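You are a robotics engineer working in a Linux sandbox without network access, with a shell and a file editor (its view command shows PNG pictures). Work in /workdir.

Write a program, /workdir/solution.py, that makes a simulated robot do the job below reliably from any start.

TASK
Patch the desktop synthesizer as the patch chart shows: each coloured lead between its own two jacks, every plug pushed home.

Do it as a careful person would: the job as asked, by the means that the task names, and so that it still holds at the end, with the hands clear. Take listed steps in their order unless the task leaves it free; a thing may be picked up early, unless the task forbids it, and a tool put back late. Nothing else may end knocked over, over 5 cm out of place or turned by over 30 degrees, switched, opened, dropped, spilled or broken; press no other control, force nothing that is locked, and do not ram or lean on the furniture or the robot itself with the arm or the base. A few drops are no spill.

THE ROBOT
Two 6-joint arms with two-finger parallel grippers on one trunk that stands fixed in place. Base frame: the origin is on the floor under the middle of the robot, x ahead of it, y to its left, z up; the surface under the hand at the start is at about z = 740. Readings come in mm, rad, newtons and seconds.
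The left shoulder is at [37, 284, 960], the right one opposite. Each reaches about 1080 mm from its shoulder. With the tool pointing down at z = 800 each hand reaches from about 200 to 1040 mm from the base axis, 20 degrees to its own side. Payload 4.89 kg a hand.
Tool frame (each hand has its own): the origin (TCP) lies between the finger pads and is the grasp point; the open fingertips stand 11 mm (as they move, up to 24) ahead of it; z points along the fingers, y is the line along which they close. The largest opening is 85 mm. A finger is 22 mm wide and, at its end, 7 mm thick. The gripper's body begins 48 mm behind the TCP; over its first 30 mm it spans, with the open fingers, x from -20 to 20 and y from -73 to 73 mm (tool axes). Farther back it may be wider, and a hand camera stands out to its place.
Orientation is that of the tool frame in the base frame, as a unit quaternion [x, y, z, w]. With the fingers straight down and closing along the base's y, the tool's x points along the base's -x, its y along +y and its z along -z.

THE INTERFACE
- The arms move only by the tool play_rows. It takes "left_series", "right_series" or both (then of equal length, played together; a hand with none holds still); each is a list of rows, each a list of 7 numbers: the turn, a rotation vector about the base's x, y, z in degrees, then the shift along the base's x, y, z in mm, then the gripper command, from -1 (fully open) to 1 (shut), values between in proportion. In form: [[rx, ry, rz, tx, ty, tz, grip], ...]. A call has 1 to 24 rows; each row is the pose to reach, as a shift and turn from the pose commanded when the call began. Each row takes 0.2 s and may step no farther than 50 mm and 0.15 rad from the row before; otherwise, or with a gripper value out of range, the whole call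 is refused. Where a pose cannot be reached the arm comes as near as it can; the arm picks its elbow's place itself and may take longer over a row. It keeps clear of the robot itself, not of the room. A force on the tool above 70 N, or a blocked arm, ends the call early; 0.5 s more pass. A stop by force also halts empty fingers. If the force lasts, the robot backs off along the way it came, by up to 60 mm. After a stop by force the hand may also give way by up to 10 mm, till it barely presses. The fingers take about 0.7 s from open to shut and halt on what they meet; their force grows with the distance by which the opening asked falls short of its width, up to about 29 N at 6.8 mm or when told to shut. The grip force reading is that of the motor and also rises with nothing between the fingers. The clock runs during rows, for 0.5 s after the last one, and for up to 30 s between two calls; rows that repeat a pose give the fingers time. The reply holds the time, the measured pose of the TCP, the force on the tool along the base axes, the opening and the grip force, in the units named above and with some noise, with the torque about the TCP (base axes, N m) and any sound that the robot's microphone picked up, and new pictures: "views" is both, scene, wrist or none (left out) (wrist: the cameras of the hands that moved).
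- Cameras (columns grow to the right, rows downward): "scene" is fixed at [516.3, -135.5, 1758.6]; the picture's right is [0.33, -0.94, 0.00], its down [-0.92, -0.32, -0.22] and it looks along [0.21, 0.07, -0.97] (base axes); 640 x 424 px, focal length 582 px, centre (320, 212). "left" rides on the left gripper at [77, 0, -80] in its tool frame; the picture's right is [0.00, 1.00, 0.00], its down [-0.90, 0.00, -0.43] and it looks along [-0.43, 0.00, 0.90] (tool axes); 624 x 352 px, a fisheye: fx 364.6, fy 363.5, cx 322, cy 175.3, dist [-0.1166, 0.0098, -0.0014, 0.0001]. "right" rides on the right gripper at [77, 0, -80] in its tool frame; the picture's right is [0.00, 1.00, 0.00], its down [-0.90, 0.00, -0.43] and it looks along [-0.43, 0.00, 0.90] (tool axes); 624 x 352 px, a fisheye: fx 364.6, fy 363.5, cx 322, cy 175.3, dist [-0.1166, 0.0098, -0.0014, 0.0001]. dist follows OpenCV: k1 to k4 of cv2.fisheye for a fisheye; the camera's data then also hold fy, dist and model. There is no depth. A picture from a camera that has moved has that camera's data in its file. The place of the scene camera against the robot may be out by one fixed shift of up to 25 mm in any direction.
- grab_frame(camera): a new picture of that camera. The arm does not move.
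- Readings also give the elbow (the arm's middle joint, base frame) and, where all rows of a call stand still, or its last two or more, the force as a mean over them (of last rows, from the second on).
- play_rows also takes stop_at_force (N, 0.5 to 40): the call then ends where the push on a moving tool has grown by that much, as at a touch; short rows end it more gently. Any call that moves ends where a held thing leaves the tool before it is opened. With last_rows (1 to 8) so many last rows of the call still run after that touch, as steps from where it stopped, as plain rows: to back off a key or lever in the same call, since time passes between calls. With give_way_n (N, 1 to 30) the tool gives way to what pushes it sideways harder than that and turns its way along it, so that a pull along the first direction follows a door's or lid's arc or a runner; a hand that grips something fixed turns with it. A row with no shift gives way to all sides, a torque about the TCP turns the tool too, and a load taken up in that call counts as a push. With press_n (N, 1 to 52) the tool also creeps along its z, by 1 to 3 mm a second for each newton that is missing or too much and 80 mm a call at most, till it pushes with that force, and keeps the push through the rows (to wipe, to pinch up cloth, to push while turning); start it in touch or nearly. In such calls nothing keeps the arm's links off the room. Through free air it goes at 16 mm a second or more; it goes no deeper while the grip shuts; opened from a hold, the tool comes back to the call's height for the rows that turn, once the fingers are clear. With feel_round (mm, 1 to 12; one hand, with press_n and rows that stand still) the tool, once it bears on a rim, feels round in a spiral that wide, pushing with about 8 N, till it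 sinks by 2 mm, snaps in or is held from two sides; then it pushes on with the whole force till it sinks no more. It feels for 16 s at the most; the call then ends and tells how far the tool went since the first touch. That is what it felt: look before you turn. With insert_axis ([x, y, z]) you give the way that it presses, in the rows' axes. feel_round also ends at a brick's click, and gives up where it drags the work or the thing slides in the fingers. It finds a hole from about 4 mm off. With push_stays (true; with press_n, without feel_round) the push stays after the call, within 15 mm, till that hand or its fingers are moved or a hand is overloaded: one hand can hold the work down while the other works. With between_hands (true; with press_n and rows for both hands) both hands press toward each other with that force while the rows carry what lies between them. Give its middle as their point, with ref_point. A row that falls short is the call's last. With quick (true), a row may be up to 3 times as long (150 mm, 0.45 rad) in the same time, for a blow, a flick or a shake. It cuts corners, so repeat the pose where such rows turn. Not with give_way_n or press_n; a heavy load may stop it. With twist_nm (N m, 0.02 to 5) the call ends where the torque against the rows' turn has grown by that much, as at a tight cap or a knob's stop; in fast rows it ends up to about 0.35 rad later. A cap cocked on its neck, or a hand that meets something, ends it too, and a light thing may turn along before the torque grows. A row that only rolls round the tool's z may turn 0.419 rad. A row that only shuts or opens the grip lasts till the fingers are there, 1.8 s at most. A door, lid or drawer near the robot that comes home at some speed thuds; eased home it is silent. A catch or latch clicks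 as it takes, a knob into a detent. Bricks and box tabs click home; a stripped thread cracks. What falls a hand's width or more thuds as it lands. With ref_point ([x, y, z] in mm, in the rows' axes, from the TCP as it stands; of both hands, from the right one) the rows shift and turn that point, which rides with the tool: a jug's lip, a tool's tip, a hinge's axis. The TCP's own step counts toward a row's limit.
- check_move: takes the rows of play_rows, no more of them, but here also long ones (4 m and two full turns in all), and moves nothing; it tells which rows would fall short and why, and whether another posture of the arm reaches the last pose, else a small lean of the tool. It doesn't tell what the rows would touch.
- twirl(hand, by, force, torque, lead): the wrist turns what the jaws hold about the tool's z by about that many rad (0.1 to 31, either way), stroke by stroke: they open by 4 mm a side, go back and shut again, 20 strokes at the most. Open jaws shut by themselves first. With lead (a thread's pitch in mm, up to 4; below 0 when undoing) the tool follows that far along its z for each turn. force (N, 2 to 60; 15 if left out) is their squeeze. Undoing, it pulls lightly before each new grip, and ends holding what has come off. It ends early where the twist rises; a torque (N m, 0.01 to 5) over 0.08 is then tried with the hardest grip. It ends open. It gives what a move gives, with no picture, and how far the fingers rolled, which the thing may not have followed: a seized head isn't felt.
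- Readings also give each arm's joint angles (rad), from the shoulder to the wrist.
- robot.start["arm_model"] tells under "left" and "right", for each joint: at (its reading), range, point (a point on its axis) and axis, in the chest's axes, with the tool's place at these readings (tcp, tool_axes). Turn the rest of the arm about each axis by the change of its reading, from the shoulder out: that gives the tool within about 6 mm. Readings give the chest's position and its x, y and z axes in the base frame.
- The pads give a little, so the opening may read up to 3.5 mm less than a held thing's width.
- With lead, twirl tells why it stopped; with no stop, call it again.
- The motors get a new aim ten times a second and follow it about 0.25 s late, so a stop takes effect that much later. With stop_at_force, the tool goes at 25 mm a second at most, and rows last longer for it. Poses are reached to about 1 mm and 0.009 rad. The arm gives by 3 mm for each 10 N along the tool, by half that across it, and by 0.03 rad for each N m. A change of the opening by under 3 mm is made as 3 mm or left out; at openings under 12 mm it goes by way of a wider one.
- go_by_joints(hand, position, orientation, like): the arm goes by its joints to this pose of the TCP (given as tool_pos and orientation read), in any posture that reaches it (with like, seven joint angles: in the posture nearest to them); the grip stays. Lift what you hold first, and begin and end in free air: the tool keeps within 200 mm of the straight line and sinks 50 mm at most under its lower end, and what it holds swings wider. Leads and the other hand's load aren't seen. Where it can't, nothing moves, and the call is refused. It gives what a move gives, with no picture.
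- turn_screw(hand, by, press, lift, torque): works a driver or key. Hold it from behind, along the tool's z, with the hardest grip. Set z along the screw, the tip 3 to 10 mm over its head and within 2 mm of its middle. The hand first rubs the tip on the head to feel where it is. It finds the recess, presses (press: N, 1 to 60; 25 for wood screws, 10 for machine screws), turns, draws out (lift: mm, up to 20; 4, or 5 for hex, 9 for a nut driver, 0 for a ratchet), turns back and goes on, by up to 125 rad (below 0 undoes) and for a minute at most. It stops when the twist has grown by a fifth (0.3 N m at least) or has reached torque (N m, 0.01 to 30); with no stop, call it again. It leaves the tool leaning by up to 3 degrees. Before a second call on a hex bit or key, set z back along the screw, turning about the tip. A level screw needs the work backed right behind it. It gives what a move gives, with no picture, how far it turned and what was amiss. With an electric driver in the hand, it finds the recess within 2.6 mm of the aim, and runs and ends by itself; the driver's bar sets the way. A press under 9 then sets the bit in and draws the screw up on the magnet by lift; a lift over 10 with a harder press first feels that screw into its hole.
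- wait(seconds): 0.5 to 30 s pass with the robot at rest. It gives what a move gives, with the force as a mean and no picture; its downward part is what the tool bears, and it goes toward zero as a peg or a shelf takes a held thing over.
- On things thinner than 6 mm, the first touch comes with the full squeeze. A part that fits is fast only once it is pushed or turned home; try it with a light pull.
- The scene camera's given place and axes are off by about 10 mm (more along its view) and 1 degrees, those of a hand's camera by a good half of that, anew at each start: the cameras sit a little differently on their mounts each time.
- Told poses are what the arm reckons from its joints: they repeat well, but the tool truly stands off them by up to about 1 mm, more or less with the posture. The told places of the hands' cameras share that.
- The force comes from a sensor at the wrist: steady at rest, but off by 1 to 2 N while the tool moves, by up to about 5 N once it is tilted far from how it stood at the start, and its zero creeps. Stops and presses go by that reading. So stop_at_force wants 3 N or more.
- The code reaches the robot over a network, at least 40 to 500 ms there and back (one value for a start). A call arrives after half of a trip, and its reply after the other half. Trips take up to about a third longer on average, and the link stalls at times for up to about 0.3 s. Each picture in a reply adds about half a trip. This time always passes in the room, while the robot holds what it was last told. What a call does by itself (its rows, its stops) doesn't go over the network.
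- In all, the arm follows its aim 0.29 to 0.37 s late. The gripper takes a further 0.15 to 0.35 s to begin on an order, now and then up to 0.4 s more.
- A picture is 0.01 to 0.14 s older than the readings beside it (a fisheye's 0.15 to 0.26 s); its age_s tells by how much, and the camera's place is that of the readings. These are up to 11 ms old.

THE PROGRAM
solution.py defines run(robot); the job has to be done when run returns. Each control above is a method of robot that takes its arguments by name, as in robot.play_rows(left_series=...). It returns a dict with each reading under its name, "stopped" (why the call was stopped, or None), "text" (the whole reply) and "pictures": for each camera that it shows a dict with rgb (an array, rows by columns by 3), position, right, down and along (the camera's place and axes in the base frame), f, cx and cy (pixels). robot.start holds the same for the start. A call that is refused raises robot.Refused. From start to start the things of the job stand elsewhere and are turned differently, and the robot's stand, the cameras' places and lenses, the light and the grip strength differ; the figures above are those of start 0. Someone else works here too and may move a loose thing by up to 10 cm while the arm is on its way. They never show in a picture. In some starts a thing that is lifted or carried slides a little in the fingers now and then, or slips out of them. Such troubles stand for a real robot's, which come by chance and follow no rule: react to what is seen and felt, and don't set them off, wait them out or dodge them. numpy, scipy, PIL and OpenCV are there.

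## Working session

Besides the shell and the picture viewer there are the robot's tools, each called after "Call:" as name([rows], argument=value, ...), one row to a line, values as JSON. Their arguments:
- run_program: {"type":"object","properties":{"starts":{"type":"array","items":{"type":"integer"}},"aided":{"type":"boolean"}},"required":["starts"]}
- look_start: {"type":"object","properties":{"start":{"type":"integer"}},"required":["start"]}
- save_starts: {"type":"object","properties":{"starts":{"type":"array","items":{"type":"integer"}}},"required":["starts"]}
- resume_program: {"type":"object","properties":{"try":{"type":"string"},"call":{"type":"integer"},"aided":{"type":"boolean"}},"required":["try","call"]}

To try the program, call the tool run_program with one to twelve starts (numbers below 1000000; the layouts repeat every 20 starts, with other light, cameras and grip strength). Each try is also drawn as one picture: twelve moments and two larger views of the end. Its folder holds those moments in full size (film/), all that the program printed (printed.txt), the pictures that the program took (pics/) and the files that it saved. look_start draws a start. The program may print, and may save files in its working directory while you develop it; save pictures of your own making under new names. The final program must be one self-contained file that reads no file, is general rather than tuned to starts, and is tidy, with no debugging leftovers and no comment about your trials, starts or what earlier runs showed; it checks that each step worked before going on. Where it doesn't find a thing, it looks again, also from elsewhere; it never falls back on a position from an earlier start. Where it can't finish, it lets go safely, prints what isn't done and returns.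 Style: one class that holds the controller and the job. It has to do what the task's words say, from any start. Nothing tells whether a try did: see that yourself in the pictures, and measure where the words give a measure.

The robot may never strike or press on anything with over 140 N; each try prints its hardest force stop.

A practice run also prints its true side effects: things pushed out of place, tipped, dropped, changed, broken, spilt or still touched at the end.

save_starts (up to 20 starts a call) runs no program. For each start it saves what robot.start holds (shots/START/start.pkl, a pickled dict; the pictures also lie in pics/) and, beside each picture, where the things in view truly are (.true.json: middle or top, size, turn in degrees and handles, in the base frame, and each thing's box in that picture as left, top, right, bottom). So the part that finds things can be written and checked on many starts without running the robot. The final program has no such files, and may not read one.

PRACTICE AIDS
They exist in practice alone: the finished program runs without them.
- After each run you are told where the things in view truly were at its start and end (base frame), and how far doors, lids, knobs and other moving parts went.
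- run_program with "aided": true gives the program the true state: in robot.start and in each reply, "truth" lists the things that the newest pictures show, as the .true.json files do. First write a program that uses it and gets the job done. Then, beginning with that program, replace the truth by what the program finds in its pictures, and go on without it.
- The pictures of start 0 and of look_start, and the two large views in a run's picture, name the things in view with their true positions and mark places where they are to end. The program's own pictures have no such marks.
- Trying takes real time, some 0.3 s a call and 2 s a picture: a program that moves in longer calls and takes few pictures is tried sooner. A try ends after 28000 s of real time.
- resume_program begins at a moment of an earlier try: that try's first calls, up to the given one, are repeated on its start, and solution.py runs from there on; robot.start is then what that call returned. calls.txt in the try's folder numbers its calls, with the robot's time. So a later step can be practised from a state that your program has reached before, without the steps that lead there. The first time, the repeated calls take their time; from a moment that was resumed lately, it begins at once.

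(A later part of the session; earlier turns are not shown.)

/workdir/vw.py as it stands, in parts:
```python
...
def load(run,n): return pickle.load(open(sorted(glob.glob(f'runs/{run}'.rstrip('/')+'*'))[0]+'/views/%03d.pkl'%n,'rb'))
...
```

View /workdir/runs/031_start103/film.png

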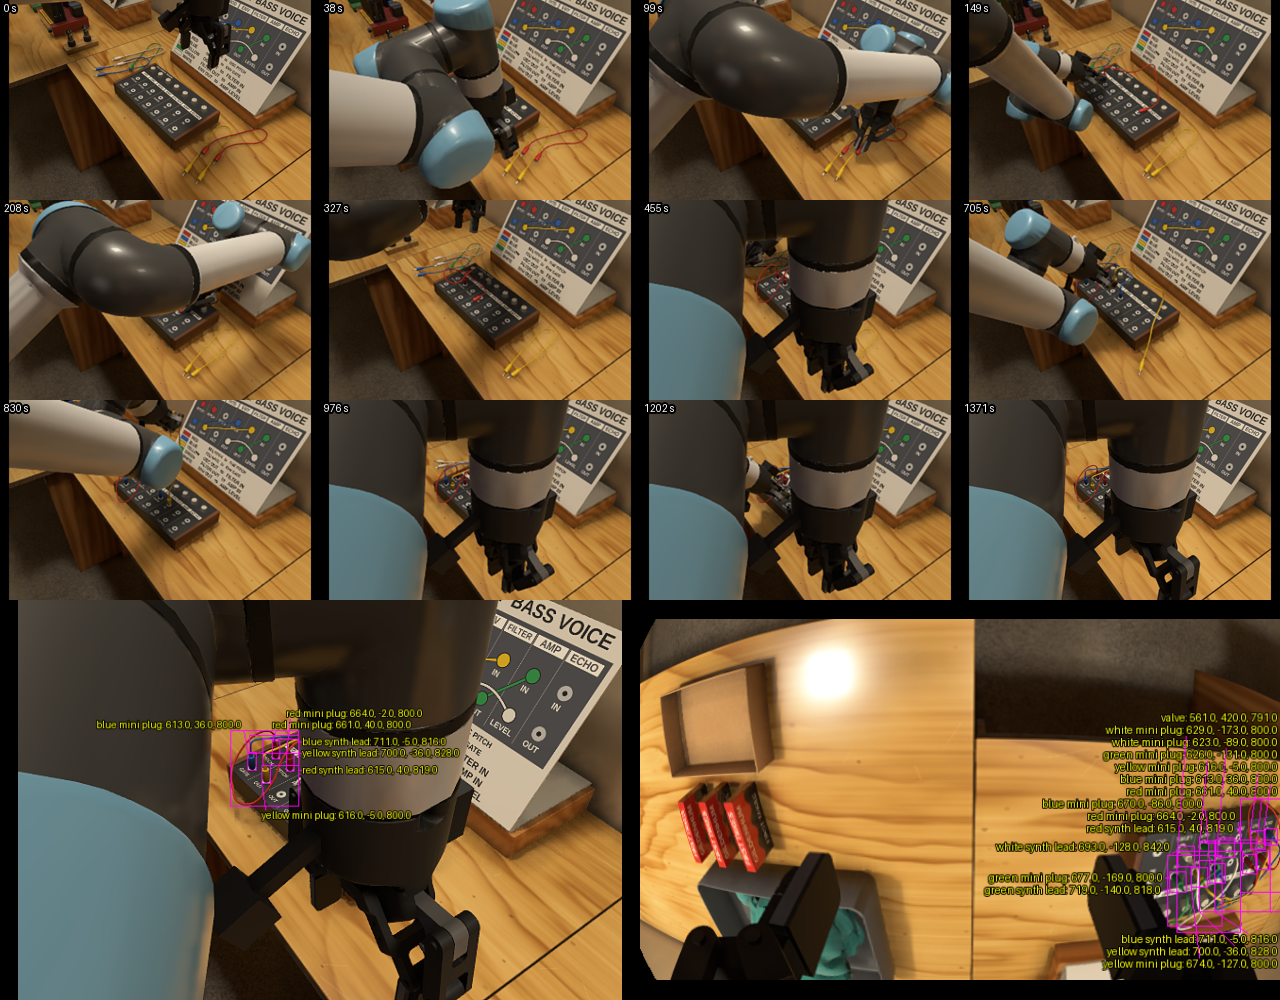

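```bash
cd /workdir && ls runs/031_start103/pics | head -20; ls runs/031_start103/pics | tail -12; ls runs/031_start103/pics | wc -l
```

```text
000_left.json
000_left.png
000_right.json
000_right.png
000_scene.json
000_scene.png
002_left.json
002_left.png
004_left.json
004_left.png
005_left.json
005_left.png
007_left.json
007_left.png
008_left.json
008_left.png
011_right.json
011_right.png
013_right.json
013_right.png
564_left.json
564_left.png
573_left.json
573_left.png
600_right.json
600_right.png
601_right.json
601_right.png
602_right.json
602_right.png
603_right.json
603_right.png
228
```

```bash
cd /workdir && cat > t31.py <<'E'
import cv2,numpy as np,glob,sys,json
run=sys.argv[1]; starts=sys.argv[2:]
rows=[]
for s in starts:
    P=sorted(p for p in glob.glob(f'runs/{run}_start{s}/pics/*.png') if not p.split('/')[-1].startswith('000'))
    # chart view: the one whose camera looks most nearly level, early on
    early=P[:8]; ch=max(early,key=lambda p:json.load(open(p[:-4]+'.json'))['along'][2])
    ims=[]
    for p in (ch,P[-2]):
        im=cv2.imread(p)[::-1,::-1].copy() if json.load(open(p[:-4]+'.json'))['right'][1]>0 else cv2.imread(p)
        im=im[:,90:-90].copy(); cv2.putText(im,s,(5,20),0,0.7,(0,255,255),2); ims.append(im)
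    rows.append(np.hstack(ims))
rows+=[rows[0]*0]*(len(rows)%2)
cv2.imwrite('tmp/m%s.png'%starts[0],np.vstack([np.hstack(rows[i:i+2]) for i in range(0,len(rows),2)]))
E
python3 t31.py 031 100 101 102 103 104 105; python3 t31.py 031 106 107 108 109 110 111
```

```text
(no output)
```

View /workdir/tmp/m100.png

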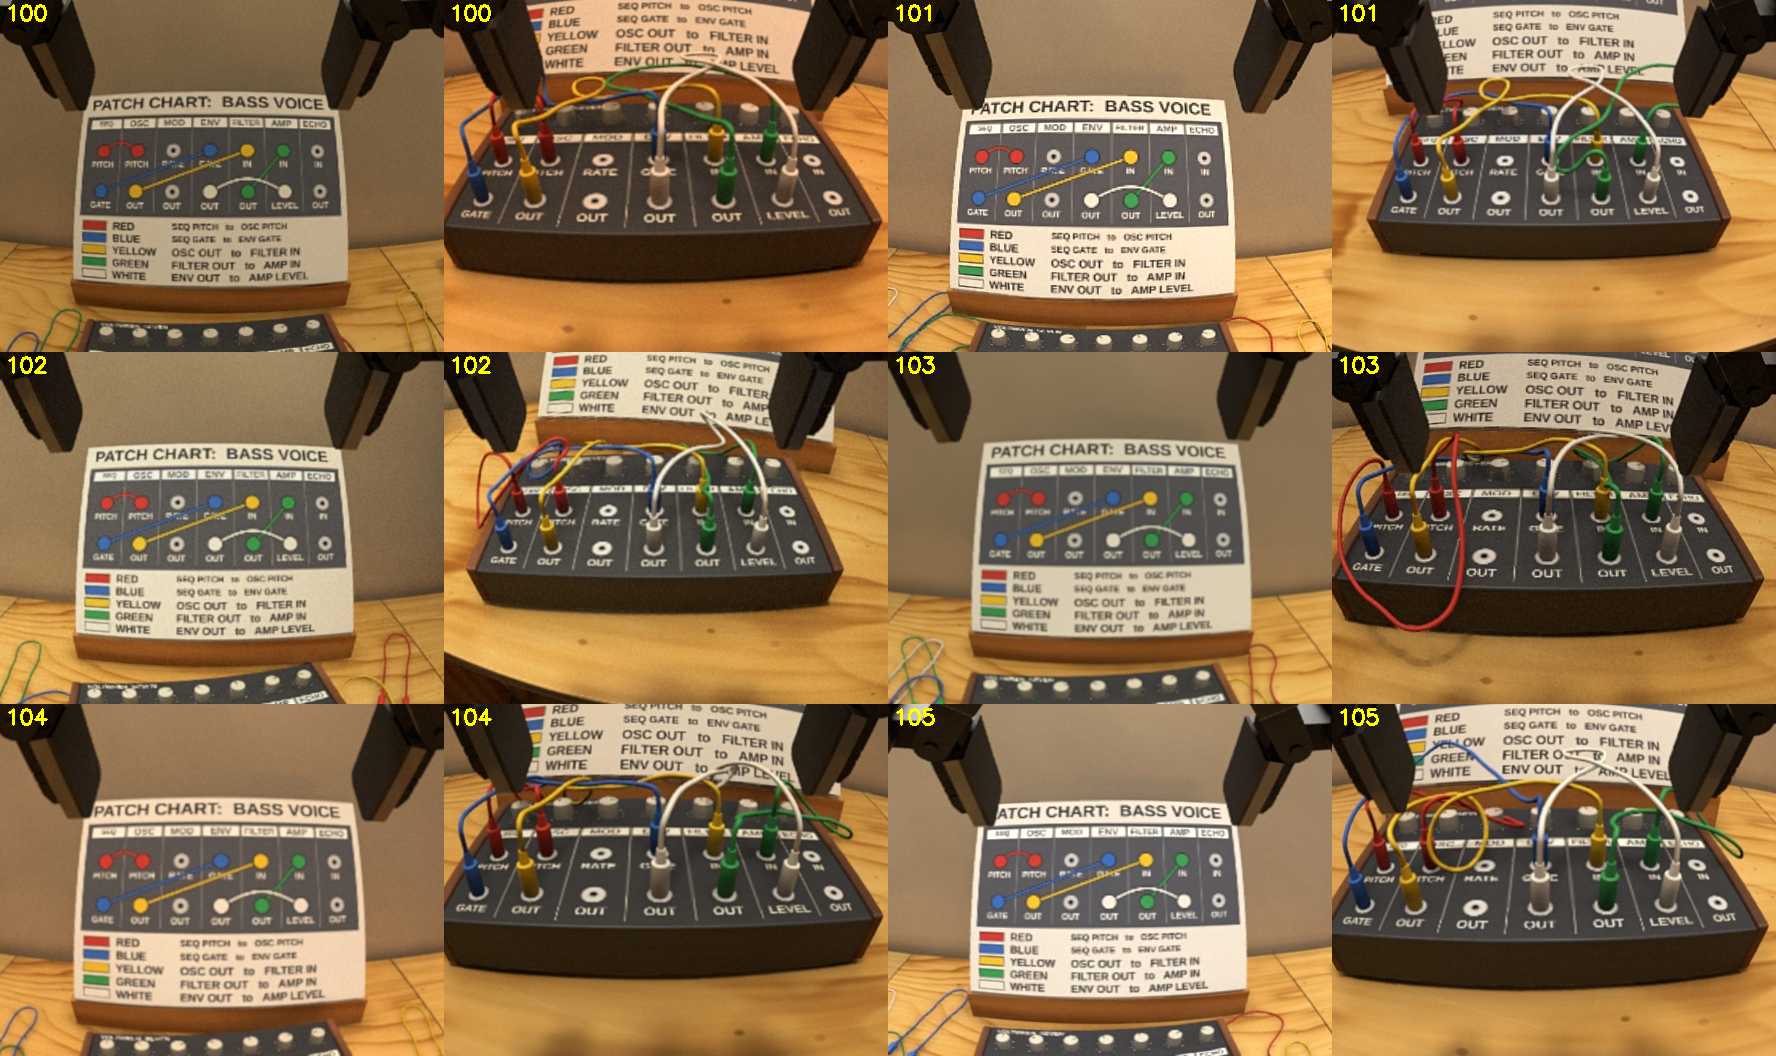

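View /workdir/tmp/m106.png

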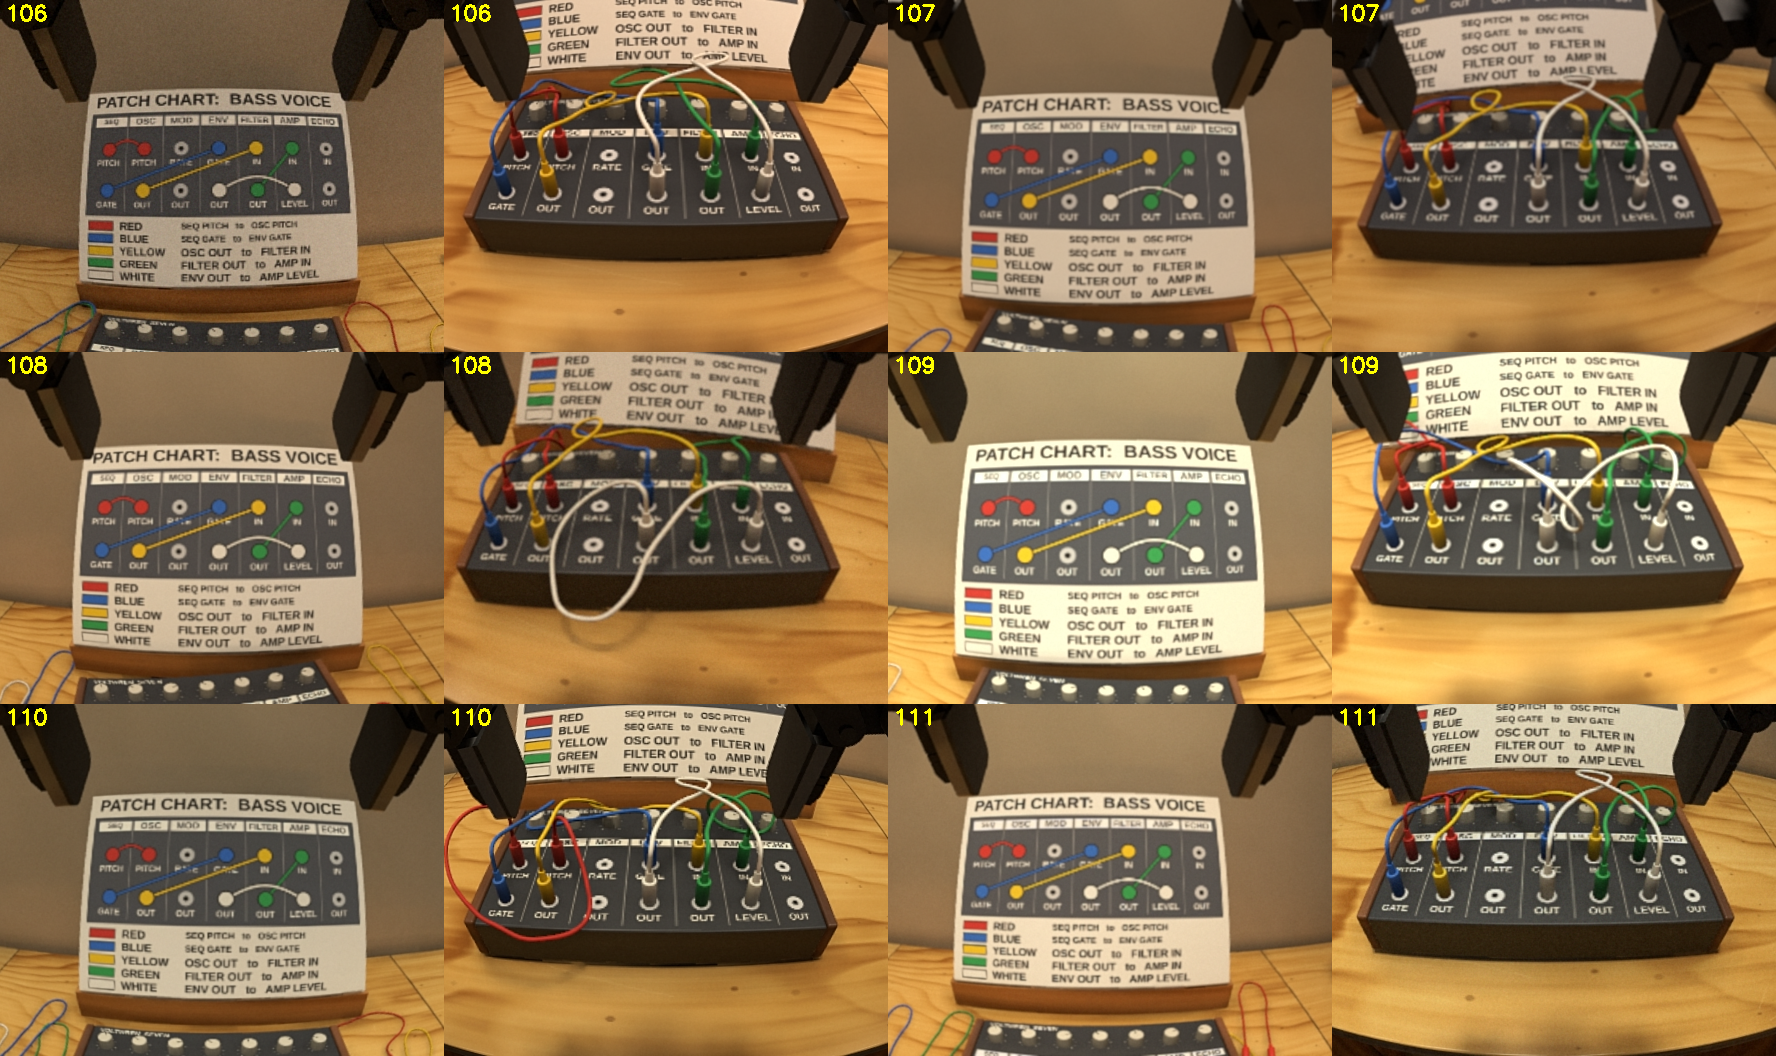

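Call:
run_program(starts=[112,113,114,115,116,117,118,119,129,126,123,149], aided=false)

```text
start 112: the program ran to its end; ended at 1309 s after 459 calls; force stops 0; side effects: none; picture: runs/032_start112/film.png
truly, at the start (base frame, mm): red synth lead middle [876.0, -298.0, 742.0]; red mini plug middle [761.0, -264.0, 746.0], turned 84.0 degrees; red mini plug middle [757.0, -304.0, 746.0], turned 84.0 degrees; blue synth lead middle [852.0, 236.0, 742.0]; blue mini plug middle [733.0, 249.0, 746.0], turned 93.0 degrees; blue mini plug middle [735.0, 209.0, 746.0], turned 93.0 degrees; yellow synth lead middle [751.0, -341.0, 742.0]; yellow mini plug middle [632.0, -329.0, 746.0], turned 94.0 degrees; yellow mini plug middle [635.0, -369.0, 746.0], turned 94.0 degrees; green synth lead middle [763.0, 192.0, 742.0]; green mini plug middle [642.0, 194.0, 746.0], turned 124.0 degrees; green mini plug middle [665.0, 161.0, 746.0], turned 124.0 degrees; white synth lead middle [760.0, 294.0, 742.0]; white mini plug middle [641.0, 292.0, 746.0], turned 101.0 degrees; white mini plug middle [648.0, 252.0, 746.0], turned 101.0 degrees; desktop synthesizer middle [735.0, -59.0, 772.0], turned -94.0 degrees
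truly, at the end (base frame, mm): red synth lead middle [798.0, 55.0, 816.0]; red mini plug middle [731.0, 67.0, 800.0], turned -74.0 degrees; red mini plug middle [729.0, 25.0, 800.0], turned 93.0 degrees; blue synth lead middle [765.0, 25.0, 825.0]; blue mini plug middle [683.0, 70.0, 800.0], turned -48.0 degrees; blue mini plug middle [723.0, -58.0, 800.0], turned 86.0 degrees; yellow synth lead middle [759.0, -18.0, 830.0]; yellow mini plug middle [720.0, -100.0, 800.0], turned 88.0 degrees; yellow mini plug middle [681.0, 29.0, 800.0], turned -131.0 degrees; green synth lead middle [762.0, -132.0, 823.0]; green mini plug middle [717.0, -142.0, 800.0], turned 93.0 degrees; green mini plug middle [672.0, -97.0, 800.0], turned 93.0 degrees; white synth lead middle [740.0, -102.0, 843.0]; white mini plug middle [675.0, -55.0, 800.0], turned 95.0 degrees; white mini plug middle [670.0, -139.0, 800.0], turned -76.0 degrees; valve middle [611.0, 470.0, 791.0], turned -90.0 degrees
All leads are patched.

start 113: the program ran to its end; ended at 1258 s after 488 calls; force stops 0; side effects: none; picture: runs/032_start113/film.png
truly, at the start (base frame, mm): red synth lead middle [797.0, -346.0, 742.0]; red mini plug middle [685.0, -303.0, 746.0], turned 79.0 degrees; red mini plug middle [677.0, -343.0, 746.0], turned 79.0 degrees; blue synth lead middle [940.0, 210.0, 742.0]; blue mini plug middle [826.0, 240.0, 746.0], turned 85.0 degrees; blue mini plug middle [819.0, 193.0, 746.0], turned 92.0 degrees; yellow synth lead middle [878.0, -405.0, 742.0]; yellow mini plug middle [762.0, -378.0, 746.0], turned 86.0 degrees; yellow mini plug middle [760.0, -418.0, 746.0], turned 87.0 degrees; green synth lead middle [853.0, 177.0, 743.0]; green mini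 plug middle [736.0, 139.0, 746.0], turned 116.0 degrees; green mini plug middle [762.0, 107.0, 746.0], turned 116.0 degrees; white synth lead middle [768.0, 232.0, 742.0]; white mini plug middle [653.0, 264.0, 746.0], turned 84.0 degrees; white mini plug middle [649.0, 224.0, 746.0], turned 84.0 degrees; valve middle [661.0, 420.0, 791.0], turned -90.0 degrees
truly, at the end (base frame, mm): red synth lead middle [832.0, 12.0, 812.0]; red mini plug middle [761.0, 22.0, 800.0], turned -40.0 degrees; red mini plug middle [766.0, -19.0, 800.0], turned 102.0 degrees; blue synth lead middle [810.0, -16.0, 823.0]; blue mini plug middle [713.0, 17.0, 800.0], turned 136.0 degrees; blue mini plug middle [776.0, -103.0, 800.0], turned 105.0 degrees; yellow synth lead middle [803.0, -56.0, 822.0]; yellow mini plug middle [781.0, -144.0, 800.0], turned 99.0 degrees; yellow mini plug middle [718.0, -25.0, 800.0], turned 128.0 degrees; green synth lead middle [825.0, -150.0, 820.0]; green mini plug middle [786.0, -186.0, 800.0], turned 152.0 degrees; green mini plug middle [733.0, -150.0, 800.0], turned 90.0 degrees; white synth lead middle [803.0, -143.0, 844.0]; white mini plug middle [738.0, -192.0, 800.0], turned 103.0 degrees; white mini plug middle [728.0, -109.0, 800.0], turned 97.0 degrees; valve middle [661.0, 420.0, 791.0], turned -90.0 degrees
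All leads are patched.

start 114: the program ran to its end; ended at 1170 s after 460 calls; force stops 0; side effects: none; picture: runs/032_start114/film.png
truly, at the start (base frame, mm): red synth lead middle [831.0, -348.0, 743.0]; red mini plug middle [737.0, -273.0, 746.0], turned 61.0 degrees; red mini plug middle [718.0, -308.0, 746.0], turned 61.0 degrees; blue synth lead middle [847.0, 207.0, 742.0]; blue mini plug middle [727.0, 214.0, 746.0], turned 96.0 degrees; blue mini plug middle [731.0, 175.0, 746.0], turned 96.0 degrees; yellow synth lead middle [681.0, -320.0, 742.0]; yellow mini plug middle [564.0, -297.0, 746.0], turned 88.0 degrees; yellow mini plug middle [563.0, -337.0, 746.0], turned 88.0 degrees; green synth lead middle [719.0, 149.0, 746.0]; green mini plug middle [624.0, 209.0, 746.0], turned 55.0 degrees; green mini plug middle [601.0, 177.0, 746.0], turned 55.0 degrees; white synth lead middle [731.0, 331.0, 742.0]; white mini plug middle [613.0, 350.0, 746.0], turned 90.0 degrees; white mini plug middle [613.0, 310.0, 746.0], turned 90.0 degrees; valve middle [631.0, 470.0, 791.0], turned -90.0 degrees
truly, at the end (base frame, mm): red synth lead middle [717.0, 62.0, 811.0]; red mini plug middle [646.0, 66.0, 800.0], turned -26.0 degrees; red mini plug middle [653.0, 24.0, 800.0], turned 101.0 degrees; blue synth lead middle [690.0, 31.0, 821.0]; blue mini plug middle [599.0, 58.0, 800.0], turned 92.0 degrees; blue mini plug middle [666.0, -59.0, 800.0], turned 98.0 degrees; yellow synth lead middle [690.0, -8.0, 823.0]; yellow mini plug middle [605.0, 17.0, 800.0], turned -16.0 degrees; yellow mini plug middle [673.0, -100.0, 800.0], turned 100.0 degrees; green synth lead middle [715.0, -126.0, 832.0]; green mini plug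 middle [625.0, -108.0, 800.0], turned 113.0 degrees; green mini plug middle [679.0, -142.0, 800.0], turned 150.0 degrees; white synth lead middle [691.0, -87.0, 842.0]; white mini plug middle [632.0, -149.0, 800.0], turned 160.0 degrees; white mini plug middle [619.0, -66.0, 800.0], turned 100.0 degrees; valve middle [561.0, 470.0, 791.0], turned -90.0 degrees
All leads are patched.

start 115: the program ran to its end; ended at 1658 s after 621 calls; force stops 0; side effects: none; picture: runs/032_start115/film.png
truly, at the start (base frame, mm): red synth lead middle [679.0, -211.0, 742.0]; red mini plug middle [564.0, -242.0, 746.0], turned 115.0 degrees; red mini plug middle [581.0, -278.0, 746.0], turned 115.0 degrees; blue synth lead middle [666.0, 90.0, 742.0]; blue mini plug middle [549.0, 115.0, 746.0], turned 87.0 degrees; blue mini plug middle [547.0, 75.0, 746.0], turned 87.0 degrees; yellow synth lead middle [692.0, -370.0, 742.0]; yellow mini plug middle [572.0, -364.0, 746.0], turned 97.0 degrees; yellow mini plug middle [577.0, -404.0, 746.0], turned 97.0 degrees; green synth lead middle [836.0, 90.0, 742.0]; green mini plug middle [719.0, 97.0, 746.0], turned 90.0 degrees; green mini plug middle [719.0, 57.0, 746.0], turned 90.0 degrees; white synth lead middle [836.0, 227.0, 742.0]; white mini plug middle [719.0, 254.0, 746.0], turned 87.0 degrees; white mini plug middle [717.0, 214.0, 746.0], turned 87.0 degrees; valve middle [561.0, 370.0, 791.0], turned -90.0 degrees
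truly, at the end (base frame, mm): red synth lead middle [790.0, -23.0, 805.0]; red mini plug middle [730.0, -62.0, 800.0], turned 62.0 degrees; red mini plug middle [732.0, -20.0, 800.0], turned -120.0 degrees; blue synth lead middle [775.0, -69.0, 820.0]; blue mini plug middle [684.0, -18.0, 800.0], turned 45.0 degrees; blue mini plug middle [726.0, -146.0, 800.0], turned 87.0 degrees; yellow synth lead middle [758.0, -102.0, 823.0]; yellow mini plug middle [682.0, -60.0, 800.0], turned -28.0 degrees; yellow mini plug middle [723.0, -188.0, 800.0], turned 89.0 degrees; green synth lead middle [747.0, -238.0, 828.0]; green mini plug middle [676.0, -186.0, 800.0], turned 93.0 degrees; green mini plug middle [721.0, -230.0, 800.0], turned -53.0 degrees; white synth lead middle [661.0, -152.0, 808.0]; white mini plug middle [673.0, -228.0, 800.0], turned -6.0 degrees; white mini plug middle [678.0, -144.0, 800.0], turned 92.0 degrees; valve middle [561.0, 370.0, 791.0], turned -90.0 degrees
Trouble: the left camera couldn't be calibrated.
Trouble: the red plug isn't where it was seen.
Trouble: the red plug isn't where it was seen.
Trouble: the red plug isn't where it was seen.
All leads are patched.

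start 116: the program ran to its end; ended at 1384 s after 478 calls; force stops 0; side effects: none; picture: runs/032_start116/film.png
truly, at the start (base frame, mm): red synth lead middle [831.0, -341.0, 742.0]; red mini plug middle [715.0, -310.0, 746.0], turned 85.0 degrees; red mini plug middle [711.0, -350.0, 746.0], turned 85.0 degrees; blue synth lead middle [816.0, 273.0, 744.0]; blue mini plug middle [706.0, 224.0, 746.0], turned 124.0 degrees; blue mini plug middle [729.0, 191.0, 746.0], turned 124.0 degrees; yellow synth lead middle [736.0, -369.0, 742.0]; yellow mini plug middle [616.0, -352.0, 746.0], turned 118.0 degrees; yellow mini plug middle [635.0, -388.0, 746.0], turned 118.0 degrees; green synth lead middle [846.0, 115.0, 742.0]; green mini plug middle [747.0, 129.0, 746.0], turned 82.0 degrees; green mini plug middle [742.0, 89.0, 746.0], turned 82.0 degrees; white synth lead middle [759.0, 237.0, 742.0]; white mini plug middle [642.0, 211.0, 746.0], turned 112.0 degrees; white mini plug middle [657.0, 174.0, 746.0], turned 112.0 degrees; desktop synthesizer middle [744.0, -105.0, 772.0], turned -95.0 degrees
truly, at the end (base frame, mm): red synth lead middle [812.0, -3.0, 811.0]; red mini plug middle [744.0, 21.0, 800.0], turned -29.0 degrees; red mini plug middle [740.0, -21.0, 800.0], turned 86.0 degrees; blue synth lead middle [783.0, -23.0, 825.0]; blue mini plug middle [696.0, 26.0, 800.0], turned 76.0 degrees; blue mini plug middle [732.0, -104.0, 800.0], turned 75.0 degrees; yellow synth lead middle [722.0, -67.0, 829.0]; yellow mini plug middle [692.0, -16.0, 800.0], turned -92.0 degrees; yellow mini plug middle [728.0, -146.0, 800.0], turned 82.0 degrees; green synth lead middle [726.0, -136.0, 851.0]; green mini plug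 middle [680.0, -141.0, 800.0], turned 85.0 degrees; green mini plug middle [724.0, -188.0, 800.0], turned 22.0 degrees; white synth lead middle [739.0, -143.0, 881.0]; white mini plug middle [684.0, -100.0, 800.0], turned 85.0 degrees; white mini plug middle [676.0, -183.0, 800.0], turned -149.0 degrees; valve middle [611.0, 420.0, 791.0], turned -90.0 degrees
All leads are patched.

start 117: the program ran to its end; ended at 1494 s after 577 calls; force stops 0; side effects: none; picture: runs/032_start117/film.png
truly, at the start (base frame, mm): red synth lead middle [664.0, -130.0, 742.0]; red mini plug middle [547.0, -102.0, 746.0], turned 87.0 degrees; red mini plug middle [545.0, -142.0, 746.0], turned 87.0 degrees; blue synth lead middle [803.0, 338.0, 742.0]; blue mini plug middle [683.0, 331.0, 746.0], turned 103.0 degrees; blue mini plug middle [692.0, 292.0, 746.0], turned 103.0 degrees; yellow synth lead middle [814.0, -289.0, 742.0]; yellow mini plug middle [695.0, -280.0, 746.0], turned 95.0 degrees; yellow mini plug middle [698.0, -320.0, 746.0], turned 95.0 degrees; green synth lead middle [823.0, 243.0, 742.0]; green mini plug middle [704.0, 244.0, 746.0], turned 98.0 degrees; green mini plug middle [710.0, 205.0, 746.0], turned 99.0 degrees; white synth lead middle [701.0, 355.0, 742.0]; white mini plug middle [599.0, 329.0, 746.0], turned 91.0 degrees; white mini plug middle [599.0, 289.0, 746.0], turned 91.0 degrees; desktop synthesizer middle [712.0, -7.0, 772.0], turned -97.0 degrees
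truly, at the end (base frame, mm): red synth lead middle [776.0, 39.0, 824.0]; red mini plug middle [714.0, 75.0, 800.0], turned -103.0 degrees; red mini plug middle [709.0, 33.0, 800.0], turned 85.0 degrees; blue synth lead middle [757.0, 24.0, 834.0]; blue mini plug middle [667.0, 80.0, 800.0], turned 111.0 degrees; blue mini plug middle [700.0, -50.0, 800.0], turned 84.0 degrees; yellow synth lead middle [739.0, -10.0, 825.0]; yellow mini plug middle [662.0, 39.0, 800.0], turned -29.0 degrees; yellow mini plug middle [695.0, -92.0, 800.0], turned 84.0 degrees; green synth lead middle [736.0, -113.0, 826.0]; green mini plug middle [647.0, -87.0, 800.0], turned 78.0 degrees; green mini plug middle [690.0, -134.0, 800.0], turned -40.0 degrees; white synth lead middle [702.0, -114.0, 849.0]; white mini plug middle [652.0, -45.0, 800.0], turned 83.0 degrees; white mini plug middle [642.0, -128.0, 800.0], turned -156.0 degrees; valve middle [561.0, 520.0, 791.0], turned -90.0 degrees
Trouble: the plug gives way in the fingers.
All leads are patched.

start 118: the program ran to its end; ended at 1570 s after 524 calls; force stops 0; side effects: none; picture: runs/032_start118/film.png
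truly, at the start (base frame, mm): red synth lead middle [848.0, -305.0, 742.0]; red mini plug middle [729.0, -288.0, 746.0], turned 91.0 degrees; red mini plug middle [730.0, -328.0, 746.0], turned 91.0 degrees; blue synth lead middle [937.0, 218.0, 743.0]; blue mini plug middle [817.0, 215.0, 746.0], turned 101.0 degrees; blue mini plug middle [826.0, 176.0, 746.0], turned 102.0 degrees; yellow synth lead middle [940.0, -428.0, 742.0]; yellow mini plug middle [835.0, -371.0, 746.0], turned 71.0 degrees; yellow mini plug middle [822.0, -408.0, 746.0], turned 71.0 degrees; green synth lead middle [857.0, 178.0, 744.0]; green mini plug middle [738.0, 163.0, 746.0], turned 103.0 degrees; green mini plug middle [750.0, 126.0, 746.0], turned 107.0 degrees; white synth lead middle [788.0, 186.0, 742.0]; white mini plug middle [687.0, 250.0, 746.0], turned 69.0 degrees; white mini plug middle [671.0, 213.0, 746.0], turned 67.0 degrees; valve middle [661.0, 420.0, 791.0], turned -90.0 degrees
truly, at the end (base frame, mm): red synth lead middle [886.0, 18.0, 815.0]; red mini plug middle [819.0, 29.0, 800.0], turned -59.0 degrees; red mini plug middle [817.0, -13.0, 800.0], turned 91.0 degrees; blue synth lead middle [826.0, -36.0, 827.0]; blue mini plug middle [812.0, -97.0, 800.0], turned -88.0 degrees; blue mini plug middle [771.0, 32.0, 800.0], turned -9.0 degrees; yellow synth lead middle [849.0, -51.0, 831.0]; yellow mini plug middle [769.0, -10.0, 800.0], turned -25.0 degrees; yellow mini plug middle [809.0, -138.0, 800.0], turned 90.0 degrees; green synth lead middle [838.0, -183.0, 829.0]; green mini plug middle [761.0, -136.0, 800.0], turned 89.0 degrees; green mini plug middle [807.0, -180.0, 800.0], turned -81.0 degrees; white synth lead middle [832.0, -136.0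, 850.0]; white mini plug middle [759.0, -178.0, 800.0], turned -13.0 degrees; white mini plug middle [764.0, -94.0, 800.0], turned 87.0 degrees; brass thumb nut middle [676.0, 597.0, 905.0], turned -90.0 degrees
Trouble: the fingers met something beside the blue plug.
Trouble: the fingers met something beside the blue plug.
Trouble: the fingers didn't close on the blue plug alone.
Trouble: the fingers met something beside the blue plug.
All leads are patched.

start 119: the program ran to its end; ended at 1191 s after 453 calls; force stops 0; side effects: none; picture: runs/032_start119/film.png
truly, at the start (base frame, mm): red synth lead middle [854.0, -320.0, 742.0]; red mini plug middle [734.0, -315.0, 746.0], turned 97.0 degrees; red mini plug middle [739.0, -355.0, 746.0], turned 97.0 degrees; blue synth lead middle [826.0, 214.0, 742.0]; blue mini plug middle [707.0, 224.0, 746.0], turned 95.0 degrees; blue mini plug middle [710.0, 184.0, 746.0], turned 95.0 degrees; yellow synth lead middle [843.0, -411.0, 742.0]; yellow mini plug middle [726.0, -389.0, 746.0], turned 89.0 degrees; yellow mini plug middle [725.0, -429.0, 746.0], turned 89.0 degrees; green synth lead middle [858.0, 127.0, 742.0]; green mini plug middle [740.0, 145.0, 746.0], turned 91.0 degrees; green mini plug middle [741.0, 105.0, 746.0], turned 91.0 degrees; white synth lead middle [861.0, 282.0, 742.0]; white mini plug middle [743.0, 305.0, 746.0], turned 89.0 degrees; white mini plug middle [742.0, 265.0, 746.0], turned 89.0 degrees; valve middle [661.0, 420.0, 791.0], turned -90.0 degrees
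truly, at the end (base frame, mm): red synth lead middle [880.0, 9.0, 817.0]; red mini plug middle [818.0, 30.0, 800.0], turned 85.0 degrees; red mini plug middle [808.0, -11.0, 800.0], turned 88.0 degrees; blue synth lead middle [849.0, -15.0, 826.0]; blue mini plug middle [788.0, -93.0, 800.0], turned 86.0 degrees; blue mini plug middle [771.0, 41.0, 800.0], turned -125.0 degrees; yellow synth lead middle [831.0, -59.0, 823.0]; yellow mini plug middle [761.0, 0.0, 800.0], turned 25.0 degrees; yellow mini plug middle [778.0, -133.0, 800.0], turned 76.0 degrees; green synth lead middle [817.0, -160.0, 824.0]; green mini plug middle [731.0, -122.0, 800.0], turned 78.0 degrees; green mini plug middle [768.0, -174.0, 800.0], turned -64.0 degrees; white synth lead middle [801.0, -129.0, 851.0]; white mini plug middle [721.0, -163.0, 800.0], turned -4.0 degrees; white mini plug middle [741.0, -81.0, 800.0], turned 74.0 degrees; valve middle [661.0, 420.0, 791.0], turned -90.0 degrees
All leads are patched.

start 129: the program ran to its end; ended at 1525 s after 500 calls; force stops 0; side effects: none; picture: runs/032_start129/film.png
truly, at the start (base frame, mm): red synth lead middle [716.0, -159.0, 742.0]; red mini plug middle [596.0, -152.0, 746.0], turned 96.0 degrees; red mini plug middle [601.0, -191.0, 746.0], turned 96.0 degrees; blue synth lead middle [728.0, 345.0, 743.0]; blue mini plug middle [610.0, 327.0, 746.0], turned 109.0 degrees; blue mini plug middle [623.0, 289.0, 746.0], turned 109.0 degrees; yellow synth lead middle [711.0, -287.0, 742.0]; yellow mini plug middle [596.0, -256.0, 746.0], turned 85.0 degrees; yellow mini plug middle [592.0, -296.0, 746.0], turned 85.0 degrees; green synth lead middle [790.0, 192.0, 742.0]; green mini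 plug middle [693.0, 263.0, 746.0], turned 63.0 degrees; green mini plug middle [675.0, 227.0, 746.0], turned 63.0 degrees; white synth lead middle [819.0, 348.0, 743.0]; white mini plug middle [704.0, 380.0, 746.0], turned 83.0 degrees; white mini plug middle [700.0, 340.0, 746.0], turned 84.0 degrees; desktop synthesizer middle [786.0, 9.0, 772.0], turned -93.0 degrees
truly, at the end (base frame, mm): red synth lead middle [847.0, 134.0, 817.0]; red mini plug middle [781.0, 136.0, 800.0], turned 108.0 degrees; red mini plug middle [779.0, 94.0, 800.0], turned 92.0 degrees; blue synth lead middle [824.0, 87.0, 821.0]; blue mini plug middle [734.0, 139.0, 800.0], turned 75.0 degrees; blue mini plug middle [774.0, 10.0, 800.0], turned 91.0 degrees; yellow synth lead middle [810.0, 48.0, 824.0]; yellow mini plug middle [771.0, -32.0, 800.0], turned 89.0 degrees; yellow mini plug middle [731.0, 97.0, 800.0], turned 125.0 degrees; green synth lead middle [812.0, -37.0, 825.0]; green mini plug middle [724.0, -29.0, 800.0], turned 89.0 degrees; green mini plug middle [769.0, -74.0, 800.0], turned -30.0 degrees; white synth lead middle [787.0, -47.0, 840.0]; white mini plug middle [721.0, -71.0, 800.0], turned 90.0 degrees; white mini plug middle [726.0, 13.0, 800.0], turned -96.0 degrees; valve middle [611.0, 520.0, 791.0], turned -90.0 degrees
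Trouble: the left hand has no free way.
Trouble: the fingers met something beside the white plug.
All leads are patched.

start 126: the program ran to its end; ended at 2696 s after 863 calls; force stops 0; side effects: none; picture: runs/032_start126/film.png
truly, at the start (base frame, mm): red synth lead middle [823.0, -274.0, 742.0]; red mini plug middle [707.0, -254.0, 746.0], turned 91.0 degrees; red mini plug middle [707.0, -294.0, 746.0], turned 91.0 degrees; blue synth lead middle [828.0, 200.0, 745.0]; blue mini plug middle [741.0, 279.0, 746.0], turned 62.0 degrees; blue mini plug middle [715.0, 247.0, 746.0], turned 58.0 degrees; yellow synth lead middle [723.0, -367.0, 742.0]; yellow mini plug middle [626.0, -297.0, 746.0], turned 64.0 degrees; yellow mini plug middle [608.0, -333.0, 746.0], turned 64.0 degrees; green synth lead middle [816.0, 159.0, 745.0]; green mini plug middle [698.0, 187.0, 746.0], turned 80.0 degrees; green mini plug middle [699.0, 151.0, 746.0], turned 80.0 degrees; white synth lead middle [712.0, 293.0, 742.0]; white mini plug middle [617.0, 305.0, 746.0], turned 58.0 degrees; white mini plug middle [596.0, 272.0, 746.0], turned 58.0 degrees; valve middle [611.0, 470.0, 791.0], turned -90.0 degrees
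truly, at the end (base frame, mm): red synth lead middle [815.0, 60.0, 815.0]; red mini plug middle [745.0, 70.0, 800.0], turned 81.0 degrees; red mini plug middle [742.0, 29.0, 800.0], turned 91.0 degrees; blue synth lead middle [786.0, 24.0, 825.0]; blue mini plug middle [698.0, 75.0, 800.0], turned 124.0 degrees; blue mini plug middle [734.0, -55.0, 800.0], turned 101.0 degrees; yellow synth lead middle [770.0, -16.0, 822.0]; yellow mini plug middle [730.0, -97.0, 800.0], turned 86.0 degrees; yellow mini plug middle [694.0, 33.0, 800.0], turned 116.0 degrees; green synth lead middle [810.0, 228.0, 743.0]; green mini plug middle [718.0, 166.0, 746.0], turned 136.0 degrees; green mini plug middle [715.0, 147.0, 746.0], turned 125.0 degrees; white synth lead middle [748.0, -102.0, 834.0]; white mini plug middle [678.0, -134.0, 800.0], turned 119.0 degrees; white mini plug middle [686.0, -51.0, 800.0], turned 82.0 degrees; valve middle [611.0, 470.0, 791.0], turned -90.0 degrees
thing beside the green plug.
Trouble: no green plug can be found.
Trouble: the fingers met something beside the green plug.
Trouble: the fingers met something beside the green plug.
Trouble: the fingers met something beside the green plug.
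Trouble: no green plug can be found.
Trouble: no green plug can be found.
Trouble: the fingers met something beside the green plug.
Trouble: the fingers met something beside the green plug.
Trouble: the fingers met something beside the green plug.
Trouble: the fingers met something beside the green plug.
Trouble: a move fell short (stopped in row 6 (left hand): the force on the tool changed by as much as was asked; the commanded pose now lies on the row's line, as far along as the tool got).
Trouble: a move fell short (stopped in row 5 (left hand): the force on the tool changed by as much as was asked; the commanded pose now lies on the row's line, as far along as the tool got).
Trouble: a move fell short (stopped in row 6 (left hand): the force on the tool changed by as much as was asked; the commanded pose now lies on the row's line, as far along as the tool got).
Trouble: a move fell short (stopped in row 5 (left hand): the force on the tool changed by as much as was asked; the commanded pose now lies on the row's line, as far along as the tool got).
Trouble: a move fell short (stopped in row 6 (left hand): the force on the tool changed by as much as was asked; the commanded pose now lies on the row's line, as far along as the tool got).
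Trouble: a move fell short (stopped in row 5 (left hand): the force on the tool changed by as much as was asked; the commanded pose now lies on the row's line, as far along as the tool got).
Trouble: a move fell short (stopped in row 5 (left hand): the force on the tool changed by as much as was asked; the commanded pose now lies on the row's line, as far along as the tool got).
Trouble: a move fell short (stopped in row 6 (left hand): the force on the tool changed by as much as was asked; the commanded pose now lies on the row's line, as far along as the tool got).
Trouble: a move fell short (stopped in row 5 (left hand): the force on the tool changed by as much as was asked; the commanded pose now lies on the row's line, as far along as the tool got).
Trouble: a move fell short (stopped in row 5 (left hand): the force on the tool changed by as much as was asked; the commanded pose now lies on the row's line, as far along as the tool got).
Not done: not both plugs are home in green.

start 123: the program ran to its end; ended at 1431 s after 565 calls; force stops 0; side effects: none; picture: runs/032_start123/film.png
truly, at the start (base frame, mm): red synth lead middle [795.0, -325.0, 743.0]; red mini plug middle [676.0, -300.0, 746.0], turned 109.0 degrees; red mini plug middle [689.0, -338.0, 746.0], turned 109.0 degrees; blue synth lead middle [699.0, 180.0, 747.0]; blue mini plug middle [590.0, 226.0, 746.0], turned 76.0 degrees; blue mini plug middle [580.0, 188.0, 746.0], turned 75.0 degrees; yellow synth lead middle [716.0, -296.0, 742.0]; yellow mini plug middle [598.0, -320.0, 746.0], turned 111.0 degrees; yellow mini plug middle [613.0, -357.0, 746.0], turned 111.0 degrees; green synth lead middle [808.0, 206.0, 743.0]; green mini plug middle [698.0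, 162.0, 746.0], turned 124.0 degrees; green mini plug middle [718.0, 127.0, 746.0], turned 116.0 degrees; white synth lead middle [793.0, 210.0, 745.0]; white mini plug middle [681.0, 247.0, 746.0], turned 86.0 degrees; white mini plug middle [672.0, 207.0, 746.0], turned 81.0 degrees; valve middle [561.0, 420.0, 791.0], turned -90.0 degrees
truly, at the end (base frame, mm): red synth lead middle [622.0, 13.0, 818.0]; red mini plug middle [661.0, 40.0, 800.0], turned -47.0 degrees; red mini plug middle [664.0, -2.0, 800.0], turned 96.0 degrees; blue synth lead middle [692.0, 6.0, 823.0]; blue mini plug middle [613.0, 36.0, 800.0], turned 89.0 degrees; blue mini plug middle [670.0, -85.0, 800.0], turned 102.0 degrees; yellow synth lead middle [693.0, -35.0, 839.0]; yellow mini plug middle [616.0, -6.0, 800.0], turned -29.0 degrees; yellow mini plug middle [674.0, -127.0, 800.0], turned 90.0 degrees; green synth lead middle [719.0, -140.0, 818.0]; green mini plug middle [677.0, -169.0, 800.0], turned -63.0 degrees; green mini plug middle [626.0, -131.0, 800.0], turned 92.0 degrees; white synth lead middle [693.0, -123.0, 854.0]; white mini plug middle [623.0, -89.0, 800.0], turned -85.0 degrees; white mini plug middle [629.0, -173.0, 800.0], turned -135.0 degrees; brass thumb nut middle [576.0, 597.0, 905.0], turned -90.0 degrees
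Trouble: the plug gives way in the fingers.
Trouble: the fingers met something beside the white plug.
All leads are patched.

start 149: the program ran to its end; ended at 1380 s after 535 calls; force stops 0; side effects: none; picture: runs/032_start149/film.png
truly, at the start (base frame, mm): red synth lead middle [716.0, -159.0, 742.0]; red mini plug middle [596.0, -152.0, 746.0], turned 96.0 degrees; red mini plug middle [601.0, -191.0, 746.0], turned 96.0 degrees; blue synth lead middle [728.0, 345.0, 743.0]; blue mini plug middle [610.0, 327.0, 746.0], turned 109.0 degrees; blue mini plug middle [623.0, 289.0, 746.0], turned 109.0 degrees; yellow synth lead middle [711.0, -287.0, 742.0]; yellow mini plug middle [596.0, -256.0, 746.0], turned 85.0 degrees; yellow mini plug middle [592.0, -296.0, 746.0], turned 85.0 degrees; green synth lead middle [790.0, 192.0, 742.0]; green mini plug middle [693.0, 263.0, 746.0], turned 63.0 degrees; green mini plug middle [675.0, 227.0, 746.0], turned 63.0 degrees; white synth lead middle [819.0, 348.0, 743.0]; white mini plug middle [704.0, 380.0, 746.0], turned 83.0 degrees; white mini plug middle [700.0, 340.0, 746.0], turned 84.0 degrees; valve middle [611.0, 520.0, 791.0], turned -90.0 degrees
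truly, at the end (base frame, mm): red synth lead middle [848.0, 137.0, 818.0]; red mini plug middle [781.0, 136.0, 800.0], turned 64.0 degrees; red mini plug middle [779.0, 94.0, 800.0], turned 90.0 degrees; blue synth lead middle [817.0, 110.0, 829.0]; blue mini plug middle [734.0, 139.0, 800.0], turned 174.0 degrees; blue mini plug middle [774.0, 10.0, 800.0], turned 93.0 degrees; yellow synth lead middle [810.0, 47.0, 825.0]; yellow mini plug middle [771.0, -32.0, 800.0], turned 87.0 degrees; yellow mini plug middle [731.0, 97.0, 800.0], turned 127.0 degrees; green synth lead middle [802.0, -73.0, 828.0]; green mini plug middle [723.0, -29.0, 800.0], turned 87.0 degrees; green mini plug middle [769.0, -74.0, 800.0], turned -25.0 degrees; white synth lead middle [785.0, -52.0, 852.0]; white mini plug middle [726.0, 13.0, 800.0], turned -89.0 degrees; white mini plug middle [721.0, -71.0, 800.0], turned -62.0 degrees; valve middle [611.0, 520.0, 791.0], turned -90.0 degrees
Trouble: the blue plug didn't go into its jack.
Trouble: the fingers met something beside the white plug.
All leads are patched.
```

```bash
cd /workdir && cut -c1-110 runs/032_start126/printed.txt; ls runs/032_start126/pics/*.png | wc -l; ls runs/032_start126/pics/*.png | xargs -n1 basename | tr '\n' ' '
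```

```text
Trouble: the fingers met something beside the green plug.
Trouble: a move fell short (stopped in row 5 (left hand): the force on the tool changed by as much as was aske
Trouble: the fingers met something beside the green plug.
Trouble: the fingers met something beside the green plug.
Trouble: no green plug can be found.
Trouble: the fingers met something beside the green plug.
Trouble: the fingers met something beside the green plug.
Trouble: the fingers met something beside the green plug.
Trouble: no green plug can be found.
Trouble: no green plug can be found.
Trouble: the fingers met something beside the green plug.
Trouble: the fingers met something beside the green plug.
Trouble: the fingers met something beside the green plug.
Trouble: the fingers met something beside the green plug.
Trouble: a move fell short (stopped in row 6 (left hand): the force on the tool changed by as much as was aske
Trouble: a move fell short (stopped in row 5 (left hand): the force on the tool changed by as much as was aske
Trouble: a move fell short (stopped in row 6 (left hand): the force on the tool changed by as much as was aske
Trouble: a move fell short (stopped in row 5 (left hand): the force on the tool changed by as much as was aske
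Trouble: a move fell short (stopped in row 6 (left hand): the force on the tool changed by as much as was aske
Trouble: a move fell short (stopped in row 5 (left hand): the force on the tool changed by as much as was aske
Trouble: a move fell short (stopped in row 5 (left hand): the force on the tool changed by as much as was aske
Trouble: a move fell short (stopped in row 6 (left hand): the force on the tool changed by as much as was aske
Trouble: a move fell short (stopped in row 5 (left hand): the force on the tool changed by as much as was aske
Trouble: a move fell short (stopped in row 5 (left hand): the force on the tool changed by as much as was aske
Not done: not both plugs are home in green.
370
000_left.png 000_right.png 000_scene.png 002_left.png 004_left.png 005_left.png 007_left.png 008_left.png 011_right.png 013_right.png 014_right.png 016_right.png 017_right.png 019_right.png 020_right.png 024_left.png 025_left.png 027_left.png 030_right.png 031_right.png 033_right.png 034_right.png 036_right.png 037_right.png 059_right.png 088_right.png 089_right.png 090_right.png 094_left.png 095_left.png 097_left.png 098_left.png 101_left.png 113_left.png 139_left.png 141_left.png 142_left.png 143_left.png 144_left.png 146_left.png 147_left.png 149_left.png 168_left.png 194_left.png 195_left.png 197_left.png 198_left.png 199_left.png 201_left.png 211_left.png 243_right.png 244_right.png 246_right.png 247_right.png 248_right.png 249_right.png 250_right.png 259_right.png 285_right.png 286_right.png 287_right.png 288_right.png 290_right.png 291_right.png 303_right.png 330_left.png 331_left.png 332_left.png 333_left.png 334_left.png 335_left.png 336_left.png 338_left.png 339_left.png 340_left.png 341_left.png 342_left.png 343_left.png 344_left.png 353_left.png 354_left.png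 355_left.png 356_left.png 357_left.png 358_left.png 359_left.png 360_left.png 361_left.png 362_left.png 365_right.png 366_right.png 368_right.png 371_left.png 372_left.png 373_left.png 374_left.png 375_left.png 380_left.png 381_left.png 382_left.png 383_left.png 385_left.png 386_left.png 387_left.png 388_left.png 389_left.png 390_left.png 391_left.png 392_left.png 401_left.png 402_left.png 403_left.png 404_left.png 405_left.png 406_left.png 407_left.png 408_left.png 409_left.png 410_left.png 411_left.png 412_left.png 421_left.png 422_left.png 423_left.png 424_left.png 425_left.png 426_left.png 427_left.png 428_left.png 429_left.png 430_left.png 433_right.png 435_right.png 436_right.png 439_left.png 440_left.png 441_left.png 442_left.png 443_left.png 444_left.png 445_left.png 446_left.png 447_left.png 455_left.png 456_left.png 457_left.png 458_left.png 459_left.png 460_left.png 461_left.png 462_left.png 463_left.png 464_left.png 467_right.png 468_right.png 469_right.png 472_left.png 473_left.png 475_left.png 476_left.png 478_left.png 485_left.png 486_left.png 487_left.png 488_left.png 489_left.png 490_left.png 491_left.png 492_left.png 493_left.png 494_left.png 496_left.png 497_left.png 498_left.png 499_left.png 500_left.png 508_left.png 509_left.png 510_left.png 511_left.png 512_left.png 513_left.png 516_left.png 533_left.png 568_left.png 569_left.png 570_left.png 571_left.png 572_left.png 576_left.png 588_left.png 619_right.png 620_right.png 621_right.png 622_right.png 625_left.png 626_left.png 627_left.png 628_left.png 629_left.png 630_left.png 631_left.png 632_left.png 633_left.png 637_right.png 638_right.png 639_right.png 642_left.png 643_left.png 644_left.png 645_left.png 648_right.png 649_right.png 650_right.png 653_left.png 654_left.png 655_left.png 656_left.png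 657_left.png 658_left.png 659_left.png 662_right.png 663_right.png 664_right.png 668_left.png 669_left.png 670_left.png 671_left.png 672_left.png 673_left.png 674_left.png 676_left.png 683_left.png 684_left.png 685_left.png 686_left.png 687_left.png 688_left.png 689_left.png 690_left.png 691_left.png 692_left.png 694_left.png 696_left.png 707_left.png 708_left.png 709_left.png 710_left.png 711_left.png 712_left.png 713_left.png 714_left.png 715_left.png 716_left.png 717_left.png 719_left.png 731_left.png 732_left.png 733_left.png 734_left.png 735_left.png 736_left.png 737_left.png 738_left.png 739_left.png 740_left.png 741_left.png 743_left.png 750_left.png 751_left.png 752_left.png 753_left.png 754_left.png 755_left.png 756_left.png 757_left.png 758_left.png 759_left.png 760_left.png 763_left.png 770_left.png 771_left.png 772_left.png 773_left.png 774_left.png 775_left.png 776_left.png 777_left.png 779_left.png 786_left.png 789_right.png 790_right.png 791_right.png 792_right.png 795_left.png 796_left.png 797_left.png 798_left.png 799_left.png 801_left.png 802_left.png 804_left.png 811_left.png 812_left.png 813_left.png 814_left.png 815_left.png 816_left.png 817_left.png 818_left.png 820_left.png 827_left.png 828_left.png 829_left.png 830_left.png 831_left.png 832_left.png 833_left.png 834_left.png 836_left.png 844_left.png 845_left.png 846_left.png 847_left.png 848_left.png 849_left.png 850_left.png 851_left.png 853_left.png 860_left.png 861_left.png 862_left.png 863_left.png 864_left.png 865_left.png 866_left.png 867_left.png 869_left.png 876_left.png 877_left.png 878_left.png 880_left.png 881_left.png 882_left.png 883_left.png 884_left.png 886_left.png 893_left.png 894_left.png 895_left.png 896_left.png 897_left.png 898_left.png 899_left.png 900_left.png 902_left.png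 909_left.png 910_left.png 911_left.png 912_left.png 913_left.png 914_left.png 915_left.png 916_left.png 918_left.png 926_left.png 929_right.png 930_right.png 931_right.png 932_right.png 
```

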